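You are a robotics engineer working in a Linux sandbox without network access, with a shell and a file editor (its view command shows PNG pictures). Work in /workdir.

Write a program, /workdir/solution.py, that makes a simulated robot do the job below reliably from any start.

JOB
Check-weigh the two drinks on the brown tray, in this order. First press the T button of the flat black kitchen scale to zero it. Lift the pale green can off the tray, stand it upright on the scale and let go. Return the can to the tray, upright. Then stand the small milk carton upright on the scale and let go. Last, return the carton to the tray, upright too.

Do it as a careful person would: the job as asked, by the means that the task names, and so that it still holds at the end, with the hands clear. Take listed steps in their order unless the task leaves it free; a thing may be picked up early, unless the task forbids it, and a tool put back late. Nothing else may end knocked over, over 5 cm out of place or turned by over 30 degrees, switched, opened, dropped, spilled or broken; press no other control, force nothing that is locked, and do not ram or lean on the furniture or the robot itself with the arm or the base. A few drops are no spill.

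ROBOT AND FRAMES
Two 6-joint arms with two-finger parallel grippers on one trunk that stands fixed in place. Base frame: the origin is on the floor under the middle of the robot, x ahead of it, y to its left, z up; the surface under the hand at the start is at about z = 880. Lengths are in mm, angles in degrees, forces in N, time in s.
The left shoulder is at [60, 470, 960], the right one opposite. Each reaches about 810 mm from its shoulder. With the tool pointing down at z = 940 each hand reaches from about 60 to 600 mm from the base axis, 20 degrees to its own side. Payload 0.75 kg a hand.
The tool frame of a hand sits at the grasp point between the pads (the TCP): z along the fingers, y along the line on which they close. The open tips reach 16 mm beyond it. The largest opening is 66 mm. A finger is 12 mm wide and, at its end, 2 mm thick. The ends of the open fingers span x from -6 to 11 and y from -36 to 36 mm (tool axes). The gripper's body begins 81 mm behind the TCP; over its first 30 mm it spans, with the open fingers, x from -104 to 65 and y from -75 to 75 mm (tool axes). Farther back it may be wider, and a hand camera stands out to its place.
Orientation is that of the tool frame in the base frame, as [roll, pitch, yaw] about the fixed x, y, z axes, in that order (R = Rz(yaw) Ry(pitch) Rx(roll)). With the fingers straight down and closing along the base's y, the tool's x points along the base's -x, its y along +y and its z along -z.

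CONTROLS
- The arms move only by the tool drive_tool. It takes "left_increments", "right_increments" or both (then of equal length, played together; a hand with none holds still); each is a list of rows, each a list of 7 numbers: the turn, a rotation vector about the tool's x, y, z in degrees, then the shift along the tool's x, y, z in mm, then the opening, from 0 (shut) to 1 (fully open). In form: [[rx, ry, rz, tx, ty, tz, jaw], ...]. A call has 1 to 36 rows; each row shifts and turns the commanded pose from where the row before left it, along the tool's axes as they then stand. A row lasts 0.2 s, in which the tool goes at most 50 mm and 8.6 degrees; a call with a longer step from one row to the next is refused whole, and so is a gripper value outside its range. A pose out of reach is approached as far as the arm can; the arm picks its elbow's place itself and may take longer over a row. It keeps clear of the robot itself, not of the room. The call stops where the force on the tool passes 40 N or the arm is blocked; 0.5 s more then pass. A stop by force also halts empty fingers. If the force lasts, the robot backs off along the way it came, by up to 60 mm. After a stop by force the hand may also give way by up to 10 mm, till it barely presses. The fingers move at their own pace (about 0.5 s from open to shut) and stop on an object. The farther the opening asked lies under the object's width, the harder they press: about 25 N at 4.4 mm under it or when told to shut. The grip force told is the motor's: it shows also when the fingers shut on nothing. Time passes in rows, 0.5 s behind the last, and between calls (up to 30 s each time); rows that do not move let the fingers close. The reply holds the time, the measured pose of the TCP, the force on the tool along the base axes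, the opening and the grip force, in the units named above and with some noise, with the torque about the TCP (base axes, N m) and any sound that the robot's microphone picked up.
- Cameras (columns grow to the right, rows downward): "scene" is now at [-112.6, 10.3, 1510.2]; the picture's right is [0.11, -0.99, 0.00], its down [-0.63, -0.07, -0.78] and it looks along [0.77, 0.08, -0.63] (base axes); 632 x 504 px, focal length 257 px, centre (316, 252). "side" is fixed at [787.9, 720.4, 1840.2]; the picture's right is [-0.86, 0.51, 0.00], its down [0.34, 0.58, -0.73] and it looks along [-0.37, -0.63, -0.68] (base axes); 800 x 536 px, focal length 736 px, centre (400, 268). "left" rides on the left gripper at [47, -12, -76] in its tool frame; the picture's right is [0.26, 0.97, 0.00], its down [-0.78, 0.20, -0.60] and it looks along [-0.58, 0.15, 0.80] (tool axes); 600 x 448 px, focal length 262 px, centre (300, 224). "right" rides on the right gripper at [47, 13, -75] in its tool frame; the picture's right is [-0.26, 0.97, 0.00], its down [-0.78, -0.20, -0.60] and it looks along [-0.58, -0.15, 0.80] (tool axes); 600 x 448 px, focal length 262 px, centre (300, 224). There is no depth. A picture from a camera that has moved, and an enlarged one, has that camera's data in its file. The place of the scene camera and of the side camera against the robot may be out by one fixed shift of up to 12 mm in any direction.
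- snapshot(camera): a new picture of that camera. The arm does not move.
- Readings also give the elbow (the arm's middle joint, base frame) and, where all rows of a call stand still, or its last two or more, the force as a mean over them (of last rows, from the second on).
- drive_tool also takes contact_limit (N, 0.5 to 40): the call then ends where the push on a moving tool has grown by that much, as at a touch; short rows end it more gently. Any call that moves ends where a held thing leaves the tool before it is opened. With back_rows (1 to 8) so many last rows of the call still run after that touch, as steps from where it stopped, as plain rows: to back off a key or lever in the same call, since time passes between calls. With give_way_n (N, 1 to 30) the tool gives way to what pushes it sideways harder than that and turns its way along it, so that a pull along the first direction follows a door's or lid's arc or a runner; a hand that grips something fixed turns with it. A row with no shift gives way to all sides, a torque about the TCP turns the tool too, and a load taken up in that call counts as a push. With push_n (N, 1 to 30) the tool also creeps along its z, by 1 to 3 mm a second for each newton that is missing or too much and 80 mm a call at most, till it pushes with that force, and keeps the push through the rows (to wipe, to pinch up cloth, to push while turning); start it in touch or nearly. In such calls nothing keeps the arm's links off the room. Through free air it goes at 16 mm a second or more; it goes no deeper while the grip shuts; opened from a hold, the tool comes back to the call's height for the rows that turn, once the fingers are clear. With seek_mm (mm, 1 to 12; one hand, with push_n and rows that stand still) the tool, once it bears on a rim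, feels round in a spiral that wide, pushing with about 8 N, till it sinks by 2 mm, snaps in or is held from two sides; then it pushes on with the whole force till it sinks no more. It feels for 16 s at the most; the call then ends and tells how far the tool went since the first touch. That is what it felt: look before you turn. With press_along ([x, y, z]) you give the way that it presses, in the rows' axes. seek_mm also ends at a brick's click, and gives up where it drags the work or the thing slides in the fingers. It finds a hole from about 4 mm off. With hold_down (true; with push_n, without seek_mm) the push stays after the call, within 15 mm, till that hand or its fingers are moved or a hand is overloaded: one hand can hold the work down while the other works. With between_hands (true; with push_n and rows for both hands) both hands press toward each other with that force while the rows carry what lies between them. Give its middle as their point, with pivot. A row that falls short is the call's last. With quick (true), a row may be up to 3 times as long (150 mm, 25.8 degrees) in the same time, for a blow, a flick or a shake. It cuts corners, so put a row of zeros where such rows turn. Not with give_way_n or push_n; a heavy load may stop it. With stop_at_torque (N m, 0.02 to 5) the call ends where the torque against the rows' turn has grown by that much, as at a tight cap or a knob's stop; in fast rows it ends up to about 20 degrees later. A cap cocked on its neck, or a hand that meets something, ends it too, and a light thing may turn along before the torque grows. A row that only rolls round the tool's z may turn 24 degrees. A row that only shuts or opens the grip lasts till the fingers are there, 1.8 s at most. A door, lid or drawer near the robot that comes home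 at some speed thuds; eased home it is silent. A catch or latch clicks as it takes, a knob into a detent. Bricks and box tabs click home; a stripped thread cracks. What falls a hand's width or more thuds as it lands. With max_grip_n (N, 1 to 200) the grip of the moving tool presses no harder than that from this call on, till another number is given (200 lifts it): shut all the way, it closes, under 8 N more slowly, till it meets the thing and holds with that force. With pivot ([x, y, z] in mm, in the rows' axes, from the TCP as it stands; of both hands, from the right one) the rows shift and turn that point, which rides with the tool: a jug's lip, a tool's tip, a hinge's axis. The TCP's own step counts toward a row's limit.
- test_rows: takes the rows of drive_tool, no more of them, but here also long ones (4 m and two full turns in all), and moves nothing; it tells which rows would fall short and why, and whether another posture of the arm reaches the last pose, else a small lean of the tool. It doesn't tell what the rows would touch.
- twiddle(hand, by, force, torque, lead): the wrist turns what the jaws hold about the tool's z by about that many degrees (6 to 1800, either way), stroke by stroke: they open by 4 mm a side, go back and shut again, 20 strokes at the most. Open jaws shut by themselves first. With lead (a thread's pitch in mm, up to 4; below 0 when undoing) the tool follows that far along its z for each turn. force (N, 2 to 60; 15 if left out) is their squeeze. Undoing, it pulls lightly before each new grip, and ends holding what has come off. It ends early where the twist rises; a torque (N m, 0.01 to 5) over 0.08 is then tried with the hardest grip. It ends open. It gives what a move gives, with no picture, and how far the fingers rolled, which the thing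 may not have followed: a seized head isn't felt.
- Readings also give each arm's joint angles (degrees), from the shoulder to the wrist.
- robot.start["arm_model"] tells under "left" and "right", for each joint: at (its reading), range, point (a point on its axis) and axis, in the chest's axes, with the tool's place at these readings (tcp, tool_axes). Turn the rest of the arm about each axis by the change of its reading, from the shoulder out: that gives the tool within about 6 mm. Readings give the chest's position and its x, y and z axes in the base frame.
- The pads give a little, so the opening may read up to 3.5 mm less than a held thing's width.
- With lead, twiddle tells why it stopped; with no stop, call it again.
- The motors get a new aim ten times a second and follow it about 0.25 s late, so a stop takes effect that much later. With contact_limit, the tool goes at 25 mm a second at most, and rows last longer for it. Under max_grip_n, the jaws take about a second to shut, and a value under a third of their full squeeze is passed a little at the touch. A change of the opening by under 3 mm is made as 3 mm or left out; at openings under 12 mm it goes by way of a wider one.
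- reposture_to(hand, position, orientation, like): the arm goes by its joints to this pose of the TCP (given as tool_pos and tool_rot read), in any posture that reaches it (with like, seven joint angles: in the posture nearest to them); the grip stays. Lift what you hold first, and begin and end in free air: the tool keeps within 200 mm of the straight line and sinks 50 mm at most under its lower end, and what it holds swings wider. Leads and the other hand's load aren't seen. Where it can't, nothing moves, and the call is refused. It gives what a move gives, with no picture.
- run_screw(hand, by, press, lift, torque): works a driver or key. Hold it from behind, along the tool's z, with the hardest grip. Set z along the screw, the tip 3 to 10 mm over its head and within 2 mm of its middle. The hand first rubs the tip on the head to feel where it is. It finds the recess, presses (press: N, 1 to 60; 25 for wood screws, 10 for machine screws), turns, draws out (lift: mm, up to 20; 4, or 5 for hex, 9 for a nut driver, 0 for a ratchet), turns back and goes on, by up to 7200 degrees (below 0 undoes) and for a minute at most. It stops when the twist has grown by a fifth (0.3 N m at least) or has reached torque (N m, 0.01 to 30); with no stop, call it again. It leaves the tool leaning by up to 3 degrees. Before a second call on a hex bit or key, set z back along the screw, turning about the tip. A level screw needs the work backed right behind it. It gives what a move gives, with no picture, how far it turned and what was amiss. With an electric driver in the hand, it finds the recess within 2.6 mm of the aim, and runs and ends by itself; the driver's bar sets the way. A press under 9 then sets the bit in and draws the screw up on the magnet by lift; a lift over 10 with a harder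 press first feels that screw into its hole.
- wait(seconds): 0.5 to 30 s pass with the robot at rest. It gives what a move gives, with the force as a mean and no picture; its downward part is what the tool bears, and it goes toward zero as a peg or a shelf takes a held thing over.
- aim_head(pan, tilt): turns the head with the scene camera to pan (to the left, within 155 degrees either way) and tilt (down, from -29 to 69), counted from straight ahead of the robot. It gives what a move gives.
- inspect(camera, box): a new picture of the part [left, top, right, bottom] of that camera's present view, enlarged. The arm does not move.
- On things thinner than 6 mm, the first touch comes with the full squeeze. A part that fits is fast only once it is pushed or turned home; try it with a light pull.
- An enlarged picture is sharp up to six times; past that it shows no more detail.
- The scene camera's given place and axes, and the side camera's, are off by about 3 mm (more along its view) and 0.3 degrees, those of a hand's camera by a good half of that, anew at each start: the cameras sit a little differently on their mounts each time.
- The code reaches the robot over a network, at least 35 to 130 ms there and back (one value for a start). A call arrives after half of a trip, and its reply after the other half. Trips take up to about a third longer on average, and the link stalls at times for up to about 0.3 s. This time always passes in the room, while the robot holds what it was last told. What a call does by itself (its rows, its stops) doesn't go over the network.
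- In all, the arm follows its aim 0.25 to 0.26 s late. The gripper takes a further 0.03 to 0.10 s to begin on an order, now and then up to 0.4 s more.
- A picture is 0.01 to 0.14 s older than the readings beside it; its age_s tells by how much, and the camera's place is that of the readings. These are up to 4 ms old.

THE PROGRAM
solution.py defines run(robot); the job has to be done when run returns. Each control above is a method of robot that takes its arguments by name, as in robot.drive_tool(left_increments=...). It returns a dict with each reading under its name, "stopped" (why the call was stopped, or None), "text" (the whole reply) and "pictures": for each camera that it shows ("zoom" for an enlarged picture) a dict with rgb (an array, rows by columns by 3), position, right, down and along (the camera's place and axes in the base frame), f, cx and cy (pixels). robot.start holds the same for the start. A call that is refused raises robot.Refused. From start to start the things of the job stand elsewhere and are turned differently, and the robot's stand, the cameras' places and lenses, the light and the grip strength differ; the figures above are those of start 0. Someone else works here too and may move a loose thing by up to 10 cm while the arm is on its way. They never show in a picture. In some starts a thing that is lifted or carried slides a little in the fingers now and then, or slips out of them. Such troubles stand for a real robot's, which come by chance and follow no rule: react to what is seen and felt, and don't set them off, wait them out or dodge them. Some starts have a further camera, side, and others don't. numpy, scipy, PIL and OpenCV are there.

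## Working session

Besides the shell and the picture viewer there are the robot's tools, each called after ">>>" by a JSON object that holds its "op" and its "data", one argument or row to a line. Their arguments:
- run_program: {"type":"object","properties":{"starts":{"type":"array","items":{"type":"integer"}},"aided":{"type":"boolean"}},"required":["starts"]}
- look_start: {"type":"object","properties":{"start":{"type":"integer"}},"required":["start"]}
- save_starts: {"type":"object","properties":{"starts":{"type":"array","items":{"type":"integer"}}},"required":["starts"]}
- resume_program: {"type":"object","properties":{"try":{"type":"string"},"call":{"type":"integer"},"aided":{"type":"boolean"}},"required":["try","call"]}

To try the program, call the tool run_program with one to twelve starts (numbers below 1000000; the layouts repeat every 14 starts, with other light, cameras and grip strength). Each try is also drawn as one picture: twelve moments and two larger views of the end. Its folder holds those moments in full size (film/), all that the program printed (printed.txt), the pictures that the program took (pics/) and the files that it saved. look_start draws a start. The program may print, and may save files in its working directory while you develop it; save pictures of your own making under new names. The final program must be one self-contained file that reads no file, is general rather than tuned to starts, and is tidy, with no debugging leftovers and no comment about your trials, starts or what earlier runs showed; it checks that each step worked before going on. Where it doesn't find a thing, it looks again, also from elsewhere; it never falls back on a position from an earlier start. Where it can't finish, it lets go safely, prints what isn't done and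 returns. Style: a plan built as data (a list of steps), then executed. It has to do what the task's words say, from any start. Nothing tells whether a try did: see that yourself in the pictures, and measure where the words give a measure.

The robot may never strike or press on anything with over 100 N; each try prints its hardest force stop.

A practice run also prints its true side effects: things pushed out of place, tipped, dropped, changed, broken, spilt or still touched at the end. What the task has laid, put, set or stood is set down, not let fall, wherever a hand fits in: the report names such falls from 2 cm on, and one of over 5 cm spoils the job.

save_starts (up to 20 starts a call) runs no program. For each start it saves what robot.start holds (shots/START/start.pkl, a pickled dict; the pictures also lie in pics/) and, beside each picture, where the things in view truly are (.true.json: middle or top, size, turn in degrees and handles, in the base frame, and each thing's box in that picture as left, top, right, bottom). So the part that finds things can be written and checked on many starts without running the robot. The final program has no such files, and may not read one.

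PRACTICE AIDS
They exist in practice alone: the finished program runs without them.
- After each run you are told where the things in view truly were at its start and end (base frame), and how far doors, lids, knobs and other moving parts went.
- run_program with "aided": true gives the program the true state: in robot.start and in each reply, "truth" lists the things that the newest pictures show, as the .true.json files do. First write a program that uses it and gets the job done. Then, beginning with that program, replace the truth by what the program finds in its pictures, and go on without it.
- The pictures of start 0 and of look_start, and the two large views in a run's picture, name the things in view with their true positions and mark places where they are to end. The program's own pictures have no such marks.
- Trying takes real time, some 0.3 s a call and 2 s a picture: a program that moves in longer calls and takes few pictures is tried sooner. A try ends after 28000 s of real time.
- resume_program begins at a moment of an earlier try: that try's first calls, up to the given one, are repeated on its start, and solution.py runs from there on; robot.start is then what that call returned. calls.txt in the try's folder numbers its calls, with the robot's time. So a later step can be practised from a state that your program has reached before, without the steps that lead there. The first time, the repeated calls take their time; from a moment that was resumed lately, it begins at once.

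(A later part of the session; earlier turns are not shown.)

```bash
cd /workdir && cat src/50_room.py
```

```text
# ---------------------------------------------------------------- the room

WORKTOP = 880.0
WORK_AREA = np.array([480.0, 0.0, WORKTOP]), 250.0, 450.0       # middle and half extents of what the arms reach
HEAD_POSES = [(0, 48), (12, 42), (-12, 54)]
BASES, DRINKS = (Tray, Scale), (Carton, Can)
GOOD_SCORE = {Tray: 0.48, Scale: 0.55, Carton: 0.51, Can: 0.47}


def good(shape, fit, seen):
    return fit.score >= GOOD_SCORE[shape] and fit.seen >= seen


def turned_poses(pose, angles):
    return [Pose(pose.p, turn(angle * UP) @ pose.R) for angle in angles]


def level_slack(shape):
    return [30, 30, 12 if shape in BASES else 0, 0, 0, 10 if shape.symmetry else 0]


def grounded(view, pose, height):
    """The pose, slid along the line of sight till its foot is at this height."""
    ray = pose.p - view.eye
    return shifted(pose, ray * (height - pose.p[2]) / ray[2])


def arm_parts(arm):
    """Convex parts of an arm, generously, for hiding it in a picture."""
    tool = arm.pose
    in_tool = [*(finger.reshape(-1, 3) for finger in FINGERS), box_corners(72, 82, -125, -60),
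               box_corners(45, 45, -210, -110), box_corners(55, 45, -170, -60) - [65, 0, 0]]
    joints = arm.chain.wrist(tool), np.array(arm.reading("elbow")), arm.chain.shoulder
    limbs = [np.concatenate([end + box_corners(42, 42, -42, 42) for end in ends]) for ends in zip(joints, joints[1:])]
    return [part @ tool.R.T + tool.p for part in in_tool] + limbs


class Room:
    """Where the tray, the scale and the drinks are, as the head's camera sees them."""

    def __init__(self, link, arms):
        self.link, self.arms = link, arms
        self.places, self.whole = {}, None

    def aim(self, pan, tilt):
        self.link.call("aim_head", pan=pan, tilt=tilt)
        self.whole = View(self.link.picture("scene"))

    def close_up(self, frame, half_x, half_y, height=100.0):
        """An enlarged picture of a box that stands on this frame."""
        pixels = self.whole.project(box_corners(half_x, half_y, 0, height) @ frame.R.T + frame.p)
        size = np.array(self.whole.rgb.shape[1::-1])
        low = np.clip(pixels.min(0), 0, size - 40)
        box = [int(v) for v in (*low, *np.clip(pixels.max(0), low + 40, size))]
        view = View(self.link.call("inspect", camera="scene", box=box)["pictures"]["zoom"])
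        for arm in self.arms.values():
            for part in arm_parts(arm):
                view.hide(part, grow=8)
        return view

    def support(self, point):
        """The base under a point, or None for the bare worktop."""
        return next((base for base in BASES if inside(base, self.places[base], point) > 0), None)

    def level(self, point):
        """Height of the surface under a point."""
        base = self.support(point)
        return WORKTOP + (base.top if base else 0.0)

    def stands_on(self, drink, base):
        return inside(base, self.places[base], self.places[drink].p) > 30

    def track_base(self, base, hidden=()):
        """Look for a base round its last place; returns the picture if it was found."""
        place = self.places[base]
        view = self.close_up(place, base.half_x + 20, base.half_y + 20, 110)
        for points in hidden:
            view.hide(points, grow=8)
        stayed = refine(view, base.edges, place, level_slack(base), 3)
        for radius, step, angles, score in ((30, 3, (-3, 0, 3), GOOD_SCORE[base]), (110, 5, range(-30, 31, 5), 0.42)):
            fit = search(view, base.edges, turned_poses(place, angles), grid((radius, step), (radius, step), (0, 1)),
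                         level_slack(base), 0.65 * step)
            if stayed.score > fit.score - 0.05:
                fit = stayed
            if fit.score >= score and fit.seen >= 0.33:
                self.places[base] = grounded(view, fit.pose, WORKTOP)
                return view
        return None

    def find_base(self, base):
        """Find a base wherever it is; returns a close picture of it, or None."""
        before = self.places.get(base)
        view = before and self.track_base(base)
        if view and apart(before.p, self.places[base].p) < 20:
            return view
        middle, half_x, half_y = WORK_AREA
        area = Pose(middle, np.eye(3))
        view = self.close_up(area, half_x, half_y)
        fit = search(view, base.edges, turned_poses(area, range(0, base.symmetry, 10)),
                     grid((half_x - 30, 8), (half_y - 30, 8), (0, 1)), level_slack(base), 5)
        if not good(base, fit, 0.5):
            return None
        self.places[base] = grounded(view, fit.pose, WORKTOP)
        return self.track_base(base)

    def spot_drink(self, drink, view, frame, half_x, half_y, seen=0.35):
        """Look for an upright drink on the level of a frame and within a box round it."""
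        shifts = grid((half_x, 4), (half_y, 4), (0, 1)) @ frame.R.T
        fit = search(view, drink.edges, turned_poses(frame, range(0, drink.symmetry or 1, 12)), shifts,
                     level_slack(drink), 2)
        if fit.score > GOOD_SCORE[drink] - 0.1:
            pose = grounded(view, fit.pose, self.level(fit.pose.p))
            fit = refine(view, drink.edges, pose, level_slack(drink), 3)
        if not good(drink, fit, seen):
            return False
        self.places[drink] = fit.pose
        return True

    def spot_on_base(self, drink, base, view, seen=0.35):
        floor = shifted(self.places[base], base.top * UP)
        return self.spot_drink(drink, view, floor, base.half_x, base.half_y, seen)

    def spot_on_worktop(self, drink):
        middle, half_x, half_y = WORK_AREA
        for y, x in itertools.product((0, -1, 1), (-1, 1)):
            tile, extent = Pose(middle + [x * half_x / 2, y * half_y / 1.5, 0], np.eye(3)), (half_x / 2, half_y / 3)
            if self.spot_drink(drink, self.close_up(tile, extent[0] + 30, extent[1] + 30), tile, *extent, seen=0.5):
                return True
        return False

    def spot_by_hand(self, drink):
        """Look over each part of the bases with the camera of the nearer hand."""
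        for base, x in ((Tray, -85), (Tray, 85), (Scale, 0)):
            floor = compose(self.places[base], Pose(np.array([x, 0, base.top]), np.eye(3)))
            hand = min(self.arms.values(), key=lambda hand: apart(floor.p, hand.chain.shoulder))
            view = hand.overlook(floor.p)
            if view and self.spot_drink(drink, view, floor, 90, base.half_y, seen=0.5):
                return True
        return False

    def missing(self):
        """Find everything afresh; returns the first thing that was not found, or None."""
        views, lost = {}, list(DRINKS)
        for base in BASES:
            views[base] = self.find_base(base)
            if not views[base]:
                return base
        for drink in (Carton, Can, Carton):         # the can may hide a part of the carton
            last = self.support(self.places[drink].p) if drink in self.places else Tray
            bases = sorted(BASES, key=lambda base: base is not last)
            if drink in lost and any(self.spot_on_base(drink, base, views[base]) for base in bases):
                lost.remove(drink)
                for view in views.values():
                    view.hide(hull_of(drink, self.places[drink]))
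        return next((drink for drink in lost if not (self.spot_on_worktop(drink) or self.spot_by_hand(drink))), None)

    def survey(self):
        """Find everything, with the head turned another way each time that fails."""
        for attempt, head in enumerate(HEAD_POSES):
            if attempt or not self.whole:
                self.aim(*head)
            lost = self.missing()
            if not lost:
                return
        raise Trouble(f"the {lost.name} cannot be found" + (" standing upright" if lost in DRINKS else ""))

    def glance(self, held, at):
        """Look past a drink in the hand; tells whether anything else has been moved."""
        before = dict(self.places)
        other = other_than(held)
        load = hull_of(held, at)
        views = {base: self.track_base(base, [load]) for base in BASES}
        if views[Tray]:
            self.spot_on_base(other, Tray, views[Tray], seen=0.5)
        return any(np.abs(hull_of(shape, self.places[shape]).mean(0) - hull_of(shape, before[shape]).mean(0)).max() > 10
                   for shape in (*BASES, other))
```

```bash
cd /workdir && cat src/60_job.py
```

```text
# ---------------------------------------------------------------- the hands

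FINGERTIP = np.array([4.0, 0.0, 19.0])      # the point of the shut fingers that is aimed at a button
GRIP_FORCE = {Can: 9, Carton: 14}
HELD_WIDTH = {Can: (53.0, 64.5), Carton: (48.0, 61.0)}
TOUCH_FORCE = 3.5
ATTEMPTS = 8


class Hand(Arm):
    """An arm with its camera and its gripper."""

    def __init__(self, link, hand):
        super().__init__(link, hand)
        side = np.sign(self.chain.shoulder[1])
        self.rest = Pose(self.chain.shoulder + [150, -100 * side, 160], pointing(-25 * side, 0))
        self.mount = mount_error(link.reading["pictures"][hand], self.read, self.width)[0]

    def park(self):
        if np.linalg.norm(self.pose.p - self.rest.p) > 30:
            self.travel(self.rest)
        if not self.command_known:
            self.reset_command()

    def inner_view(self):
        """A new picture of the hand's camera, placed in the tool frame."""
        view = View(self.link.picture(self.hand))
        view.move(shifted(relative(self.read, ORIGIN), self.mount))
        return view

    def view(self):
        """A new picture of what lies beyond the fingers, placed in the room."""
        view = self.inner_view()
        hide_fingers(view, self.width)
        view.move(self.pose)
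        return view

    def overlook(self, point):
        """Go and take a picture of what stands round a point, and come back; None if that is out of reach."""
        for tilt in (15, 30, 45):
            R = pointing(heading(point - self.chain.shoulder), tilt)
            pose = Pose(point + 50 * UP - R @ [-55, 0, 240], R)
            if posture_cost(self, pose) < 10:
                self.travel(pose)
                view = self.view()
                self.park()
                return view
        return None

    def sight(self, shape, expected, radius, known=None):
        """Where the hand's camera sees a thing near its expected pose. Its known place corrects the bearings."""
        step, coarse = radius / 9, radius > 15
        fit = search(self.view(), shape.edges, turned_poses(expected, (-5, 0, 5) if shape.symmetry and coarse else (0,)),
                     grid((radius, step), (radius, step), (0.7 * radius, step)),
                     [20, 20, 20, 3, 3, 6 if shape.symmetry else 0], max(1.0, step / 2), tries=6)
        if not good(shape, fit, 0.25 if coarse else 0.12):
            raise Setback(f"the {self.hand} hand does not see the {shape.name} where it was")
        mark = Pose(shape.mark, np.eye(3))
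        from_hand = relative(self.pose, compose(fit.pose, mark))
        if known:
            self.bearings.add(self.read, compose(self.read, from_hand), compose(known, mark), shape is not Can)
        seen = compose(self.pose, from_hand)
        R = turn(heading(seen.R[:, 0]) * UP)
        return Pose(seen.p - R @ shape.mark, R)

    def trim(self, target):
        """Bring the fingers in line with the target across their closing direction, by the waist alone."""
        for _ in range(3):
            miss = (target.p - self.pose.p) @ target.R[:, 1]
            if abs(miss) < 1.0:
                break
            lever = np.cross(UP, self.read.p - self.chain.shoulder) @ target.R[:, 1]
            change = math.degrees(miss / lever) * self.chain.waist_sense
            self.drive([self.chain.offset(self.command, [change, 0, 0])] * 3)

    @property
    def lowest(self):
        return self.pose.p[2] + (HAND @ self.pose.R[2]).min()

    @property
    def pinches(self):
        return self.jaw < 1 and self.width > 40 and self.reading("finger_force") > 2

    def grip(self, drink):
        self.set_jaws(0.5, GRIP_FORCE[drink], rows=7)
        low, high = HELD_WIDTH[drink]
        if not low <= self.width <= high:
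            raise Setback(f"the fingers did not close on the {drink.name}")
        self.load = drink.weight

    def let_go(self):
        """Open fully. The gripper ignores an order to open by under 3 mm, so then it squeezes first."""
        self.load = 0.0
        for _ in range(3):
            if 62 < self.width < FULL_OPENING - 1 and self.jaw < 1:
                self.set_jaws(0.0)
            self.set_jaws(1.0, rows=4)
            if self.width >= FULL_OPENING - 1:
                return
            self.set_jaws(0.0)
        raise Trouble(f"the {self.hand} gripper does not open")

    def feel_down(self, farthest, enough):
        """Sink in small steps till the force has grown by enough; tells whether it has."""
        free = self.bearing_force()
        for _ in range(math.ceil(farthest / 3)):
            self.sink(3)
            free = min(free, self.bearing_force())
            if self.bearing_force() - free > enough:
                return True
        return False

    def clear_off(self):
        """Put down whatever is held, rise straight out from among the things, and park."""
        if self.load and self.pinches:
            self.sink(12)
            self.feel_down(60, TOUCH_FORCE)
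        self.let_go()
        pose = self.pose
        rise = WORKTOP + Scale.height + Can.height + 12 - self.lowest
        if rise > 0:
            first = min(rise, 60.0)
            back = -level(heading(pose.p - self.chain.shoulder)) * 0.4 * (rise - first)
            self.follow([shifted(pose, first * UP), shifted(pose, rise * UP + back)], step=10)
        self.park()


class Load:
    """A drink in a hand. Its hold is its pose in the tool frame, which the hand's camera keeps track of."""

    def __init__(self, hand, drink, seen, floor):
        self.hand, self.drink = hand, drink
        self.hold = relative(hand.pose, Pose(np.array([*seen.p[:2], floor]), seen.R))
        self.tilt = self.upright_tilt
        self.pinch_height = np.interp(self.tilt, *drink.pinch_heights)
        self.fit = in_fingers(hand.inner_view(), drink, Fit(relative(hand.pose, seen), 1.0, 1.0))
        self.bias = relative(self.fit.pose, self.hold)

    @property
    def upright_tilt(self):
        """The hand's tilt at which the drink is upright."""
        return heading(-self.hold.R[[2, 0], 2])

    @property
    def firm(self):
        """Whether the fingers still pinch it about where they should."""
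        return ([0, 0, self.drink.pinch_depth] - self.hold.p) @ self.hold.R[:, 2] < self.pinch_height + 12

    @property
    def pose(self):
        return compose(self.hand.pose, self.hold)

    @property
    def lowest(self):
        return min(hull_of(self.drink, self.pose), key=lambda point: point[2])

    @property
    def spot(self):
        return Spot(self.pose.p, heading(self.hand.pose.R[:, 1]) - 90)

    def tool_pose(self, spot):
        R = pointing(spot.azimuth, self.tilt)
        return Pose(spot.p - [*R[:2] @ self.hold.p, (hull_of(self.drink, self.hold) @ R[2]).min()], R)

    def bring_to(self, spot):
        """First up to the spot's height, then across."""
        for _ in range(3):
            short = spot.p[2] - self.lowest[2]
            if short > 3.5:
                self.hand.follow([shifted(self.hand.pose, short * UP)], step=7, settle=False)
        target = self.tool_pose(spot)
        if apart(target.p, self.hand.pose.p) > 5 or np.linalg.norm(turn_of(target.R @ self.hand.pose.R.T)) > 2:
            self.hand.follow([target], step=7, degrees=3, settle=False)

    def seen_hold(self):
        """The hold as a new picture shows it, or None if the drink cannot be made out."""
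        fit = in_fingers(self.hand.inner_view(), self.drink, self.fit)
        if fit.score < 0.4:
            return None
        self.fit = fit
        return compose(fit.pose, self.bias)

    def has_shifted(self):
        """Look at the drink; if it has moved in the fingers, correct the hold."""
        if not self.hand.pinches:
            self.hand.set_jaws(0.5, GRIP_FORCE[self.drink])
        hold = self.seen_hold() or self.hold
        moves = (hull_of(self.drink, hold) - hull_of(self.drink, self.hold)) @ self.hand.pose.R[2]
        if self.hand.pinches and moves.min() > -4 and hold.R[:, 2] @ self.hold.R[:, 2] > math.cos(math.radians(5)):
            return False
        self.hold = hold
        return True

    def regrip(self):
        """Take it afresh where it has come to rest, upright or leaning on an edge."""
        hand = self.hand
        hand.let_go()
        self.hold = self.seen_hold()
        if not self.hold:
            raise Setback(f"the {self.drink.name} has slipped out")
        pinch = self.hold.p + self.pinch_height * self.hold.R[:, 2]
        way = hand.pose.R @ (pinch - [1, 0, self.drink.pinch_depth])
        way[2] = max(way[2], WORKTOP + Tray.height + 4 - hand.lowest)
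        before = self.pose
        hand.follow([shifted(hand.pose, way * [1, 1, 0]), shifted(hand.pose, way)], step=4)
        hand.grip(self.drink)
        self.hold = relative(hand.pose, before)
        self.fit = Fit(compose(self.hold, relative(self.bias, ORIGIN)), 1.0, 1.0)
        self.hold = self.seen_hold() or self.hold


# ---------------------------------------------------------------- the job

class Job:
    """The steps. Each begins and ends with the hands parked and the room freshly surveyed."""

    def __init__(self, robot):
        self.link = Link(robot)
        self.hands = {hand: Hand(self.link, hand) for hand in ("left", "right")}
        self.room = Room(self.link, self.hands)
        self.homes = {}             # where each drink stood, in the tray's frame
        self.failed = []            # the grips that have not worked

    def look_round(self):
        for tries_left in (2, 1, 0):
            try:
                for hand in self.hands.values():
                    hand.clear_off()
                return self.room.survey()
            except Setback:
                if not tries_left:
                    raise

    def persist(self, attempt, worked):
        """Make attempts, and look round after each, till one has worked."""
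        last = "it did not hold"
        for _ in range(ATTEMPTS):
            try:
                attempt()
            except Setback as setback:
                last = setback
                print(f"Trying again: {setback}.")
            self.look_round()
            if worked():
                return
        raise Trouble(last)

    # ---- getting ready

    def find_things(self):
        self.look_round()
        places = self.room.places
        self.homes = {drink: relative(places[Tray], places[drink]) for drink in DRINKS}

    def take_bearings(self, name):
        """Let a hand's camera see the nearest thing from three sides, while that thing stays put."""
        hand, looks = self.hands[name], {}

        def attempt():
            hand.bearings = Bearings(hand.chain)
            places = self.room.places
            shape = min((Scale, *DRINKS), key=lambda shape: apart(places[shape].p, hand.chain.shoulder))
            place = looks["place"] = places[shape]
            looks["shape"] = shape
            radial = heading(place.p - hand.chain.shoulder)
            for side in (0, 1, -1):
                views = [Pose(place.p + (shape.height + 8) * UP - (200 if shape is Scale else 130) * R[:, 2], R)
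                         for R in (pointing(radial + side * off, 42) for off in (38, 28, 18))]
                for pose in [pose for pose in views if posture_cost(hand, pose) < 10][:1]:
                    hand.travel(pose)
                    hand.sight(shape, place, 45, known=place)

        self.persist(attempt, lambda: len(hand.bearings.sightings) >= 2
                     and apart(self.room.places[looks["shape"]].p, looks["place"].p) < 6)

    # ---- the button

    def press_tare(self):
        clicks = []
        self.persist(lambda: clicks.append(self.press_once()), lambda: any(clicks))

    def press_once(self):
        scale = self.room.places[Scale]

        def over_button(scale, R, back):
            return Pose(scale.p + scale.R @ Scale.button + 12 * UP - R @ FINGERTIP - back * R[:, 2], R)

        def cost(grip):
            hand, R = self.hands[grip.hand], pointing(grip.azimuth, grip.tilt)
            poses = [over_button(scale, R, back) for back in (0, 140)]
            room = min(gap(HAND @ R.T + pose.p, drink, self.room.places[drink]) for pose in poses for drink in DRINKS)
            if room < min(LEAST_GAPS):
                return math.inf
            return (max(posture_cost(hand, pose) for pose in poses) + crowding(room) + shunning(grip, self.failed)
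                    + grip.tilt + 0.05 * apart(button, hand.chain.shoulder)
                    + 0.3 * abs(grip.azimuth - heading(button - hand.chain.shoulder)))

        button = scale.p + scale.R @ Scale.button
        grip = min((Grip(name, heading(button - hand.chain.shoulder) + off, tilt) for name, hand in self.hands.items()
                    for tilt in (18, 26, 34, 44) for off in (0, -20, 20, -40, 40)), key=cost)
        if cost(grip) == math.inf:
            raise Trouble("no hand reaches the T button")
        hand, R = self.hands[grip.hand], pointing(grip.azimuth, grip.tilt)
        self.failed.append(grip)
        hand.jaw = 0.0
        hand.travel(over_button(scale, R, 140))
        seen = hand.sight(Scale, scale, 30)
        for back in (50, 8):
            hand.follow([over_button(seen, R, back)], step=15)
            seen = hand.sight(Scale, seen, 12)
        hand.follow([shifted(over_button(seen, R, 0), -5 * UP)], step=3, settle=False)
        clicks, free = self.link.clicks, hand.bearing_force()
        way = pointing(grip.azimuth, -20)[:, 2]         # a little inward, since the wrist gives outward
        for _ in range(10):
            hand.sink(3, way)
            if self.link.clicks > clicks:
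                hand.sink(5, way)
                break
            if hand.bearing_force() - free > 10:
                break
        hand.follow([shifted(hand.pose, 25 * UP), over_button(seen, R, 140)], step=15)
        if self.link.clicks == clicks:
            raise Setback("the T button did not click")
        self.failed.clear()
        return True

    # ---- the drinks

    def stand(self, drink, base):
        self.persist(lambda: self.move_once(drink, base), lambda: self.room.stands_on(drink, base))

    def move_once(self, wanted, base):
        """Make the next carry that brings a drink toward its base."""
        home = compose(self.room.places[Tray], self.homes[wanted]).p
        drink, leg = next_carry(self.hands, self.room.places, wanted, base, home, self.failed)
        hand = self.hands[leg.grip.hand]
        self.failed.append(leg.grip)
        load = self.take(hand, drink, leg.grip)
        self.failed.clear()
        self.set_down(load, self.carry(load, leg.route))

    def take(self, hand, drink, grip):
        place = self.room.places[drink]

        def at(pose_for, seen):
            off = wrap(heading(seen.R[:, 0]) - heading(place.R[:, 0]), 90) if drink is Carton else 0.0
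            return pose_for(drink, seen.p, grip.azimuth + off, grip.tilt)

        hand.travel(at(look_pose, place))
        seen = hand.sight(drink, place, 24)
        if apart(seen.p, place.p) > 20:
            raise Setback(f"the {drink.name} has been moved")
        hover = at(hover_pose, seen)
        hand.follow([shifted(hover, np.interp(grip.tilt, [50, 74], [30, 8]) * UP - 30 * level(grip.azimuth))], step=15)
        seen = hand.sight(drink, seen, 12, known=place)
        hand.follow([at(hover_pose, seen)], step=8)
        seen = hand.sight(drink, seen, 8)
        grasp = at(grasp_pose, seen)
        hand.trim(grasp)
        hand.follow([grasp], step=6)
        if hand.pose.p[2] - grasp.p[2] > 9:
            raise Setback(f"a finger has landed on the {drink.name}")
        hand.grip(drink)
        return Load(hand, drink, seen, place.p[2])

    def carry(self, load, route):
        """Follow a route, and take a new one when something is amiss. Returns the spot to set the drink down on."""
        base = self.room.support(route[-1].p)
        goal = relative(self.room.places[base], Pose(route[-1].p, np.eye(3)))
        for _ in range(2 * ATTEMPTS):
            if self.goes_well(load, route[:-1]):
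                return route[-1]
            # A can that leans on an edge topples once it is let go; a carton stays, and may slide off a high grip.
            rests = load.lowest[2] < self.room.level(load.lowest) + 5
            if not load.hand.pinches or rests and load.drink is Carton:
                load.regrip()
            route = self.new_route(load, base, compose(self.room.places[base], goal).p)
        raise Setback(f"the {load.drink.name} could not be carried")

    def goes_well(self, load, spots):
        """Carry from spot to spot till the drink shifts, the arm is stopped or something else has been moved."""
        for number, spot in enumerate(spots):
            try:
                load.bring_to(spot)
            except Setback:
                load.has_shifted()
                return False
            if load.has_shifted() or number in (0, len(spots) - 1) and self.room.glance(load.drink, load.pose):
                return False
        return True

    def new_route(self, load, base, goal):
        """On to the goal, or, with a poor hold, to the nearest good spot; with the drink as upright as can be."""
        planner, here = Planner(self.hands, self.room.places, load.drink, min(LEAST_GAPS)), load.spot
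        near = planner.points_near(here.p)
        choices = [(planner.points_on(base, goal), lean) for lean in (0, -4, 4) if load.firm]
        choices += [(near, side * lean) for lean in range(0, 25, 4) for side in (1, -1)]
        for points, lean in choices:
            route = planner.onward(Grip(load.hand.hand, here.azimuth, load.upright_tilt + lean), here, points)
            if route:
                load.tilt = load.upright_tilt + lean
                return route
        raise Setback(f"there is no good place left to set the {load.drink.name} down")

    def set_down(self, load, spot):
        hand, drink = load.hand, load.drink
        hand.follow([shifted(load.tool_pose(spot), 9 * UP)], step=3, settle=False)
        if not hand.feel_down(33, TOUCH_FORCE):
            raise Setback(f"nothing was felt under the {drink.name}")
        hand.follow([hand.pose])
        hand.let_go()
        rise = hover_pose(drink, *spot, load.tilt).p - grasp_pose(drink, *spot, load.tilt).p
        hand.follow([shifted(hand.pose, rise + 6 * UP)], step=6)
        hand.follow([look_pose(drink, *spot, load.tilt)], step=20)

    def check_tray(self):
        for drink in (Can, Carton):
            if not self.room.stands_on(drink, Tray):
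                self.stand(drink, Tray)

    def give_up(self):
        """Put down whatever is held, and get the hands clear."""
        for hand in self.hands.values():
            try:
                hand.clear_off()
            except (Trouble, self.link.robot.Refused) as trouble:
                print(f"The {hand.hand} hand could not be cleared: {trouble}.")


Step = namedtuple("Step", "words action arguments")

PLAN = [
    Step("find the tray, the scale and the drinks", Job.find_things, ()),
    Step("take bearings with the left hand", Job.take_bearings, ("left",)),
    Step("take bearings with the right hand", Job.take_bearings, ("right",)),
    Step("press the T button", Job.press_tare, ()),
    Step("stand the can on the scale and let go", Job.stand, (Can, Scale)),
    Step("return the can to the tray", Job.stand, (Can, Tray)),
    Step("stand the carton on the scale and let go", Job.stand, (Carton, Scale)),
    Step("return the carton to the tray", Job.stand, (Carton, Tray)),
    Step("check that both drinks stand on the tray", Job.check_tray, ()),
]


def run(robot):
    job = Job(robot)
    for number, step in enumerate(PLAN):
        try:
            step.action(job, *step.arguments)
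        except (Trouble, robot.Refused) as trouble:
            job.give_up()
            print(f"Stopped: {trouble}. Not done: " + "; ".join(left.words for left in PLAN[number:]) + ".")
            return
        print(f"Done: {step.words}.")
```

```bash
cd /workdir && cat dev/trace.py dev/summ.py dev/inject.py dev/t26.py dev/t19.py dev/lib.py dev/ed.py; ls runs | tail -30; ls shots | wc -l
```

```text
# ======== development tracing
import pickle, time as _time
np.set_printoptions(precision=1, suppress=True, linewidth=200)
_N={Can:'empty soda can',Carton:'chocolate milk carton',Scale:'kitchen scale',Tray:'mess tray'}
_T={}; _LOG=open('trace.txt','w') if False else None; _L=[None]
def _log(*a):
    global _LOG
    if _LOG is None: _LOG=open('trace.txt','w')
    print('%5.0f #%d'%(_L[0].reading['time'],_L[0].n),*a,file=_LOG,flush=True)
_call=Link.call
def _c(self,name,**kw):
    _L[0]=self; self.n=getattr(self,'n',0)+1
    if not hasattr(self,'keys'): self.keys=set(l.split(':')[0] for l in self.robot.start['text'].split('\n'))
    r=_call(self,name,**kw)
    for t in r.get('truth') or []: _T[t['name']]=t
    if 'left_tool_pos' in r:
        for l in r['text'].split('\n'):
            if l.split(':')[0] not in self.keys and 'joints allow' not in l and 'mean force' not in l and 'stops so far' not in l: _log('   !!',name,l)
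    return r
Link.call=_c
def _tp(sh):
    t=_T.get(_N[sh])
    return None if t is None else np.array([*t['centre'][:2],t['foot_top_z'][0]])
def _ts(sh):
    t=_T.get(_N[sh])
    return '' if t is None else 'true %s yaw %.0f tilt %.0f'%(_tp(sh),t['yaw'],t['tilt'])
_search=search; _last=[None]
def search(*a,**k):
    f=_search(*a,**k); _last[0]=f; return f
_sight=Hand.sight
def _s(self,shape,expected,radius,known=None):
    try: r=_sight(self,shape,expected,radius,known)
    except Setback: _log('  sight FAIL',shape.name,'%.2f %.2f'%_last[0][1:],_ts(shape)); raise
    _log('  sight',self.hand,shape.name,'%.2f %.2f'%_last[0][1:],'vs exp',r.p+r.R@shape.mark-expected.p-expected.R@shape.mark,'yaw %.1f'%heading(r.R[:,0]),('off',self.bearings.offsets) if known else '')
    return r
Hand.sight=_s
_good=good
def good(shape,fit,seen):
    g=_good(shape,fit,seen); _SC[shape.name]='%.2f/%.2f'%fit[1:]
    if not g: _log('    low',shape.name,'%.2f %.2f'%fit[1:],fit.pose.p)
    return g
_SC={}
def _wrap(cls,name,after):
    f=getattr(cls,name)
    def g(self,*a,**k):
        r=f(self,*a,**k); after(self,r,*a,**k); return r
    setattr(cls,name,g)
def _pl(room): return ' | '.join('%s %s %.0f %s%s'%(s.name,p.p[:2].round(),heading(p.R[:,0]),_SC.get(s.name),' '+_ts(s) if s in DRINKS else '') for s,p in room.places.items())
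_wrap(Room,'survey',lambda s,r:_log('survey',_pl(s)))
_wrap(Room,'glance',lambda s,r,*a:_log('  glance',r,_pl(s)))
_wrap(Hand,'trim',lambda s,r,t:(_log('  trim',t.R.T@(s.pose.p-t.p),turn_of(t.R.T@s.pose.R),np.round(s.reading('joint angles'))),setattr(s,'_t',t)))
_sj=Arm.set_jaws
def _j(self,opening,force=200,rows=5):
    before=self.pose; _sj(self,opening,force,rows)
    if opening!=1 or self.width<65.5 or hasattr(self,'_t'):
        t=getattr(self,'_t',None)
        _log('  jaws',self.hand,opening,force,'->',self.width,self.reading('finger_force'),'at' if opening==0.5 else '',*((pointing(heading(t.R[:,1])-90,0).T@(before.p-t.p),turn_of(t.R.T@before.R)) if t and opening==0.5 else ()))
        if opening==1: self.__dict__.pop('_t',None)
Arm.set_jaws=_j
_wrap(Arm,'sink',lambda s,r,*d:_log('    sink z %.1f f %.1f'%(s.pose.p[2],s.bearing_force())))
_take=Job.take
def _t(self,hand,drink,grip):
    _log('take',drink.name,grip.hand,'az %.0f'%grip.azimuth,grip.tilt); r=_take(self,hand,drink,grip); _inh(r,'grasp'); return r
Job.take=_t
def _inh(ld,tag):
    t=_T.get(_N[ld.drink]); h=ld.hand
    seen=compose(h.pose,compose(ld.fit.pose,ld.bias))
    _log('   inhand',ld.drink.name,tag,'fit %.2f'%ld.fit.score,'low %.0f'%hull_of(ld.drink,seen)[:,2].min(),'lean %.0f'%turn_of(seen.R@turn(-heading(seen.R[:,0])*UP)).dot(h.pose.R[:,1]),'held %.0f'%ld.lowest[2],
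         '| true low %.0f tilt %.0f'%(t['foot_top_z'][0],t['tilt']) if t else '','w',h.width,h.reading('finger_force'),'f',np.round(h.reading('ft_force')),'xy',ld.pose.p[:2].round(),'firm' if ld.firm else 'POOR')
_wrap(Load,'has_shifted',lambda s,r:_inh(s,'SHIFT' if r else 'same'))
_wrap(Load,'regrip',lambda s,r:_inh(s,'REGRIP'))
_wrap(Job,'new_route',lambda s,r,ld,*a:_log('  new route',len(r),r[-1].p,'tilt %.0f upright %.0f'%(ld.tilt,ld.upright_tilt)))
_sd=Job.set_down
def _d(self,ld,spot):
    _log('set down',spot.p,'az %.0f'%spot.azimuth,'tcp z %.1f'%ld.tool_pose(spot).p[2],'width',ld.hand.width,np.round(ld.hand.reading('joint angles'))); _sd(self,ld,spot)
Job.set_down=_d
import builtins as _b
def print(*a,**k):
    if 'file' in k: return _b.print(*a,**k)
    _log('PRINT',*a)
    if not str(a[0]).startswith('Done'): _b.print(*a)
_fo=Arm.follow
def _f(self,w,step=25.0,degrees=5.0,settle=True):
    q0=self.chain.arm_joints(self.read); _fo(self,w,step,degrees,settle)
    if step<30:
        r=self.bearings.read(w[-1]); q=self.chain.arm_joints(r)
        _log('     follow',self.hand[0],'J%.1f'%self.jaw,'out %.0f'%apart(self.chain.wrist(r),self.chain.shoulder),'dq',q-q0,'err q',np.round(self.chain.arm_joints(self.read)-q,2).tolist(),'cmd',np.round(self.chain.arm_joints(self.command)-q,2).tolist(),'err',self.pose.p-w[-1].p,'learnt',np.round(self.learnt[1],2).tolist())
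Arm.follow=_f
import sys,re,glob
for d in sys.argv[1:]:
    L=open(d+'/trace.txt').read().split('\n'); out=[]; sc={}; tz=None; k=0; lows=[]; t0=0
    for l in L:
        m=re.search(r'take (\w+) (\w)\w+ az (\S+) (\d+)',l)
        if m: out.append(f'\n   {m[1]} {m[2]}{m[3]}/{m[4]}'); k=0
        m=re.search(r'sight \w+ (\w+) (\S+) (\S+) vs',l)
        if m and 'FAIL' not in l: sc.setdefault(m[1],[]).append(float(m[2]))
        m=re.search(r'jaws \w+ 0.5 \d+ -> (\S+) \S+ at (\[.*?\])',l)
        if m and k==0: out.append(f' w{m[1]}')
        m=re.search(r'inhand \w+ (\w+) fit (\S+) low (\S+) lean (\S+) held \S+ (?:\| true low (\d+) tilt (\d+))? *w (\S+) (\S+)',l)
        if m:
            k+=1; sc.setdefault('in',[]).append(float(m[2]))
            if m[1]=='grasp': t0=float(l.split()[0])
            if m[1] in('SHIFT','REGRIP'): out.append(f' [{m[1]} k{k} t{float(l.split()[0])-t0:.0f} low {m[3]}/{m[5]} lean {m[4]}/{m[6]} w{m[7]}{" POOR" if "POOR" in l else ""}]')
        m=re.search(r'set down (\[.*?\]) az (\S+) tcp z (\S+) width (\S+)',l)
        if m: out.append(f' -> k{k}'); tz=float(m[3]); n=0
        m=re.search(r'sink z (\S+)',l)
        if m: z=float(m[1]); n=globals().get('n',0)+1
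        if 'jaws' in l and '1.0 200' in l and tz: out.append(f' touch {z-tz:+.0f}/{n}'); tz=None
        if 'glance True' in l: out.append(' MOVED')
        if 'INJECT' in l: out.append(' INJ')
        if ('!!' in l and 'heard: click' not in l and 'so far' not in l) or 'FAIL' in l or ('PRINT' in l and 'Done' not in l): out.append('\n      *** '+l[:130])
    print(d[5:],L[-2][:10],{k:min(v) for k,v in sc.items()},'clicks',sum('heard: click' in l for l in L),''.join(out))

# ---- practice only: slacken the grip at a random stretch, to exercise the recovery
import random as _r
_rng=_r.Random(); _plan={}
_carry0=Job.carry
def _carry(self,load,route):
    if 'seed' not in _plan: _plan['seed']=1; _plan['n']=0; _rng.seed(str(self.link.robot.start['left_tool_pos']))
    _plan['at']=_rng.randrange(1,max(2,len(route)-1)) if _rng.random()<0.6 and _plan['n']<4 else -1; _plan['k']=0
    return _carry0(self,load,route)
Job.carry=_carry
_bring0=Load.bring_to
def _bring(self,spot):
    if _plan['k']==_plan['at']:
        _plan['n']+=1; _log('   INJECT',self.drink.name,spot.p); self.hand.jaw=min(0.985,(self.hand.width+4.5)/66)
    _plan['k']+=1
    _bring0(self,spot)
Load.bring_to=_bring
from lib import *
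import lib,re
def cam_of(p): return Pose(np.array(p['position']),np.array([p[k] for k in('right','down','along')]).T)
def camtool(hand):
    st=pickle.load(open('/workdir/shots/0/start.pkl','rb')); return relative(tool_of(st,hand),cam_of(st['pictures'][hand]))
CT={h:camtool(h) for h in('left','right')}
def tool_from(p,h): c=cam_of(p); R=c.R@CT[h].R.T; return Pose(c.p-R@CT[h].p,R)
def carries(d):
    """yield (hand, drink, tilt, [(picture, log line)])"""
    pics={h:sorted(glob.glob(f'{d}/pics/*_{h}.png'))[1:] for h in('left','right')}; idx={'left':0,'right':0}; cur=None
    for l in open(d+'/trace.txt'):
        m=re.search(r'take (\w+) (\w+) az \S+ (\d+)',l)
        if m:
            if cur and cur[3]: yield cur
            cur=(m[2],{'can':Can,'carton':Carton}[m[1]],int(m[3]),[])
        m=re.search(r' sight (left|right)',l) or re.search(r'PRINT Trying again: the (left|right) hand does not see',l)
        if m: idx[m[1]]+=1
        if 'inhand' in l:
            h=cur[0]
            if 'REGRIP' in l: idx[h]+=1
            cur[3].append((pics[h][idx[h]],l)); idx[h]+=1
    if cur and cur[3]: yield cur
def mounts(d): return {h:mount_error(load(f'{d}/pics/000_{h}.png'),tool_from(load(f'{d}/pics/000_{h}.png'),h),66)[0] for h in CT}
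def tview(f,h,m):
    p=load(f); v=View(p); v.move(shifted(relative(tool_from(p,h),ORIGIN),m)); return v
def nominal(dr,tilt): return relative(grasp_pose(dr,np.zeros(3),0,tilt),ORIGIN)
def desc(fit,dr,tilt):
    g=compose(grasp_pose(dr,np.zeros(3),0,tilt),fit.pose); c=(g.p+(g.R[:,2]-UP)*np.interp(tilt,*dr.pinch_heights))
    return '%.2f/%.2f(%+.0f %+.0f %+.0f°)'%(*fit[1:],c[0],c[2],turn_of(g.R@turn(-heading(g.R[:,0])*UP))[1])
if __name__=='__main__':
    d=sys.argv[1]; M=mounts(d); h,dr,tilt,L=list(carries(d))[int(sys.argv[2])]; fit=Fit(nominal(dr,tilt),1,1); ims=[]
    for f,l in L:
        v=tview(f,h,M[h]); fit=in_fingers(v,dr,fit); print(f[-14:],desc(fit,dr,tilt),l[l.index('inhand'):][:95])
        ims.append(show(v,[(dr.edges,fit.pose)]))
    mont([ims[int(k)] for k in sys.argv[3:]],3,'v/a.png',0.9)
from lib import *
from multiprocessing import Pool
N={Can:'empty soda can',Carton:'chocolate milk carton',Scale:'kitchen scale',Tray:'mess tray'}
class R0: pass
def setup(s):
    r=R0(); r.start=pickle.load(open(f'shots/{s}/start.pkl','rb')); L=Link(r); arms={h:Arm(L,h) for h in ('left','right')}
    T=truth(f'shots/{s}',0); P={k:tpose(T[n]) for k,n in N.items()}; P[Carton]=Pose(P[Carton].p,np.eye(3)); P[Tray]=Pose(P[Tray].p,turn([0,0,90*0 if abs(P[Tray].R[0,0])>.7 and 0 else 0])@P[Tray].R)
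    return arms,P
def choose(arms,P,d,base,home):
    try: w,leg=next_carry(arms,P,d,base,home,[])
    except Trouble: return None,None,'X'
    return w,leg,'A' if w is not d else 'D' if inside(base,P[base],leg.route[-1].p)>30 else 'R'
def corners(sh,p): return hull_of(sh,p)
def one(args):
    s,what,seed=args; rng=np.random.default_rng(seed); arms,P=setup(s); home={d:P[d].p for d in (Can,Carton)}
    mv=[None]
    def move(sh):
        for _ in range(500):
            d=rng.uniform(50,100)*level(rng.uniform(0,360)); q=shifted(P[sh],d)
            if sh is Scale:
                rim=Scale.edges(np.array([0,0,1000.])).points@q.R.T+q.p
                if inside(Tray,P[Tray],rim).max()>-5: continue
            else:
                o=other_than(sh); Q=dict(P); Q[sh]=q
                if inside(Tray,P[Tray],q.p)<45 or gap(Q[Can].p+20*UP,Carton,Q[Carton])<38: continue
            P[sh]=q; mv[0]=q.p[:2].round(); return
    out=''; t0=time.time()
    if what=='scale': move(Scale)
    for d,base in ((Can,Scale),(Can,Tray),(Carton,Scale),(Carton,Tray)):
        if base is Scale and what==d.name: move(d); out+='(%.0f)'%apart(P[Can].p,P[Carton].p)
        for k in range(4):
            w,leg,how=choose(arms,P,d,base,home[d]); out+=how
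            if not leg: return s,what,mv[0],out,time.time()-t0
            e=leg.route[-1]; out+=f'{leg.grip.hand[0]}{leg.grip.tilt}' if what=='none' else ''
            P[w]=Pose(e.p,turn([0,0,e.azimuth-leg.grip.azimuth])@P[w].R)
            if how in 'Dd': break
        else: out+='X'
        out+=' '
    return s,what,mv[0],out,time.time()-t0
if __name__=='__main__':
    what=sys.argv[1]; n=int(sys.argv[2])
    with Pool(os.cpu_count()) as p: res=p.map(one,[(s,what,1000*s+k) for s in range(14) for k in range(n)],1)
    import collections
    for r in res:
        if what=='none' or any(c in r[3] for c in 'XAa'): print(*r[:4],'%.0fs'%r[4])
    print(len(res),collections.Counter(c for r in res for c in r[3] if c in 'DdRrAaX'),'max t',max(r[4] for r in res))
from util import *
import time
exec(''.join(open(f).read() for f in sorted(glob.glob('/workdir/src/[0-6]*.py'))))
def tool_of(r,h): return Pose(np.array(r[h+'_tool_pos']),Rotation.from_euler('xyz',r[h+'_tool_rot'],degrees=True).as_matrix())
def show(view,items,s=1.0,crop=None):
    im=view.rgb[:,:,::-1].copy(); im[view.free==0]=im[view.free==0]//2+np.array([60,0,0],np.uint8)
    im=cv2.resize(im,None,fx=s,fy=s,interpolation=cv2.INTER_CUBIC)
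    for e,p in items: dots(im,view.project(placed(e,p,view).points),s=s,r=0.8)
    return im
def truth(d,n):
    T={}
    for f in glob.glob(f'{d}/pics/000*.true.json'):
        for t in json.load(open(f))['things']: T[t['name']]=t
    return T
def tpose(t): return Pose(np.array([*t['centre'][:2],t['foot_top_z'][0]]),turn([0,0,t['yaw']]))
def sub(f,a,b,n=1):
    f='/workdir/'+f; s=open(f).read(); assert s.count(a)>=1,(f,a); open(f,'w').write(s.replace(a,b) if n==0 else s.replace(a,b,n))
def cut(f,a,b,new):
    f='/workdir/'+f; s=open(f).read(); i=s.index(a); j=s.index(b,i) if b else len(s); open(f,'w').write(s[:i]+new+s[j:])
015_start104
015_start105
015_start106
015_start107
015_start108
015_start109
015_start110
015_start78
016_start78
017_start78
018_start103
018_start104
018_start82
019_start82
020_start82
021_start0
021_start1
021_start2
022_start103
022_start104
022_start110
022_start111
022_start112
022_start113
022_start114
022_start115
022_start116
022_start117
022_start118
022_start82
20
```

```bash
cd /workdir && python3 dev/summ.py runs/022_* && python3 dev/t19.py none 1
```

```text
022_start103   432 #325 {'carton': 0.55, 'scale': 0.72, 'can': 0.63, 'in': 0.52} clicks 1 
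   can r51/55 w58.4 -> k15 touch +1/5
   can r16/48 w59.2 -> k15 touch -7/7
   carton l0/48 w56.7 -> k24 touch +4/4
   carton l-48/48 w56.9 -> k23 touch -2/5
022_start104   468 #367 {'carton': 0.58, 'scale': 0.66, 'can': 0.61, 'in': 0.51} clicks 1 
   can l2/74 w57.3 [SHIFT k2 t3 low 893/896 lean -3/2 w56.9] -> k18 touch -3/6
   can r1/55 w58.9 -> k16 touch -0/8
   carton l1/62 w56.8 -> k35 touch -1/3
   carton l-46/62 w56.8 [SHIFT k6 t13 low 906/905 lean 4/1 w56.8] -> k31 touch +7/2
022_start110   528 #401 {'carton': 0.6, 'scale': 0.73, 'can': 0.64, 'in': 0.5} clicks 1 
   can l2/74 w57.4 -> k18 touch -5/9
   can r1/55 w57.7 -> k17 touch -1/9
   carton l1/62 w56.7 -> k35 touch -1/7
   can l-43/40 w60.2 -> k14 touch -1/5
   carton r45/40 w56.7 -> k16 touch -1/3
022_start111   498 #377 {'carton': 0.6, 'scale': 0.69, 'can': 0.61, 'in': 0.55} clicks 1 
   can r48/48 w59.1 -> k17 touch +0/6
   can r3/48 w58.9 [SHIFT k11 t26 low 913/913 lean -4/0 w58.9] [SHIFT k14 t33 low 911/910 lean 3/4 w58.9] -> k19 touch -1/4
   carton l1/48 w56.8 -> k14 touch -1/5
   carton r58/40 w56.8 -> k16 touch +1/5
   carton r4/48 w56.8 -> k23 touch -2/7
022_start112   438 #345 {'carton': 0.57, 'scale': 0.69, 'can': 0.6, 'in': 0.5} clicks 1 
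   can r52/55 w58.5 -> k19 touch -0/6
   can r18/48 w59.4 -> k19 touch -3/6
   carton l1/55 w56.7 -> k25 touch -2/6
   carton l-52/55 w56.7 -> k25 touch +2/4
022_start113   456 #345 {'carton': 0.6, 'scale': 0.74, 'can': 0.62, 'in': 0.54} clicks 1 
   can l-0/55 w58.9 -> k17 touch +0/6
   can l-63/55 w58.9 -> k17 touch -4/7
   carton l1/48 w57.1 [SHIFT k17 t37 low 906/908 lean 2/1 w56.8] -> k27 touch +1/2
   carton l-51/48 w57.1 -> k26 touch +0/6
022_start114   677 #509 {'carton': 0.61, 'scale': 0.73, 'can': 0.59, 'in': 0.47} clicks 1 
   can r66/74 w57.0 [SHIFT k8 t21 low 917/910 lean 16/3 w55.8] [SHIFT k16 t41 low 923/903 lean 28/7 w55.8] -> k20 touch +16/1
   can l-34/40 w59.7 -> k11 touch -1/5
   can r61/48 w59.3 -> k18 touch +0/5
   can r71/55 w58.0 -> k18 touch -0/6
   carton l1/62 w56.8 -> k30 touch +5/5
   carton r44/40 w56.8 -> k5 touch -0/4
   carton r44/48 w56.8 -> k24 touch -0/7
022_start115   428 #315 {'carton': 0.56, 'scale': 0.7, 'can': 0.61, 'in': 0.53} clicks 1 
   can r37/48 w59.4 -> k14 touch +0/5
   can r17/48 w58.9 -> k14 touch +0/6
   carton l1/55 w56.8 -> k23 touch +0/7
   carton l-52/55 w56.8 -> k22 touch -0/5
022_start116   456 #345 {'carton': 0.57, 'scale': 0.7, 'can': 0.57, 'in': 0.49} clicks 1 
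   can l-1/62 w58.6 [SHIFT k11 t27 low 913/911 lean 4/2 w57.4] [SHIFT k18 t42 low 910/909 lean -6/6 w57.4] -> k21 touch +1/6
   can r4/55 w57.7 -> k16 touch +1/2
   carton l0/55 w56.7 -> k28 touch +1/4
   carton l-49/55 w56.7 -> k25 touch -0/4
022_start117   478 #345 {'carton': 0.6, 'scale': 0.64, 'can': 0.63, 'in': 0.56} clicks 1 
      ***    65 #41   sight FAIL scale 0.18 0.29 true [ 465. -181.  880.] yaw -178 tilt 0
      ***    65 #41 PRINT Trying again: the right hand does not see the scale where it was.
   can r52/55 w58.8 -> k17 touch -3/7
   can r9/48 w59.1 -> k16 touch -1/4
   carton l1/62 w56.7 -> k29 touch +2/6
   carton r45/40 w56.7 -> k20 touch -1/6
022_start118   510 #390 {'carton': 0.54, 'scale': 0.59, 'can': 0.56, 'in': 0.42} clicks 1 
      ***    21 #14   sight FAIL carton 0.51 0.79 true [530. 250. 884.] yaw -90 tilt 0
      ***    21 #14 PRINT Trying again: the left hand does not see the carton where it was.
   can l3/74 w57.3 -> k17 touch -8/10
   can r15/55 w57.6 -> k16 touch -0/4
   carton l1/62 w56.7 [SHIFT k20 t40 low 907/907 lean 3/1 w56.7] -> k37 touch +2/4
   carton l-44/62 w56.7 [SHIFT k5 t13 low 908/908 lean 2/2 w56.7] [SHIFT k7 t19 low 898/898 lean 3/3 w56.7 POOR] [REGRIP k8 t27 low 897/898 lean -1/0 w56.7] -> k32
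022_start82   562 #427 {'carton': 0.54, 'scale': 0.73, 'can': 0.53, 'in': 0.54} clicks 1 
   can l3/48 w59.8 -> k8 touch -10/9
   can r45/55 w58.2 -> k17 touch +0/6
   can r-4/55 w58.0 -> k18 touch -0/7
   carton l1/62 w56.8 -> k34 touch -2/5
   carton l-45/62 w56.8 [SHIFT k14 t29 low 905/905 lean 5/2 w56.8] [SHIFT k29 t67 low 904/902 lean -1/1 w56.8] -> k32 touch +2/2
0 none None Dr48 Dr48 Dl48 Dl48  1s
1 none None Dr62 Dr55 Dl48 Dl48  2s
2 none None Dr62 Dr55 Dl62 Dl62  2s
3 none None Dr48 Dr48 Dl55 Dl55  1s
4 none None Dr62 Dr55 Dl48 Dl48  1s
5 none None Dr55 Dr48 Dl55 Dl55  1s
6 none None Dl74 Dr55 Dl62 Dl62  2s
7 none None Dr40 Dr40 Dl62 Dr40  1s
8 none None Dl55 Dl55 Dl48 Dl48  1s
9 none None Dr48 Dr48 Dl62 Dr40  1s
10 none None Dl48 Dl48 Dl40 Dl40  1s
11 none None Dr62 Dr55 Dl48 Dl48  1s
12 none None Dl74 Dr55 Dl62 Dl62  2s
13 none None Dr40 Dr40 Rl48Dr40 Dr48  3s
14 Counter({'D': 56, 'r': 26, 'R': 1}) max t 3.044792413711548
```

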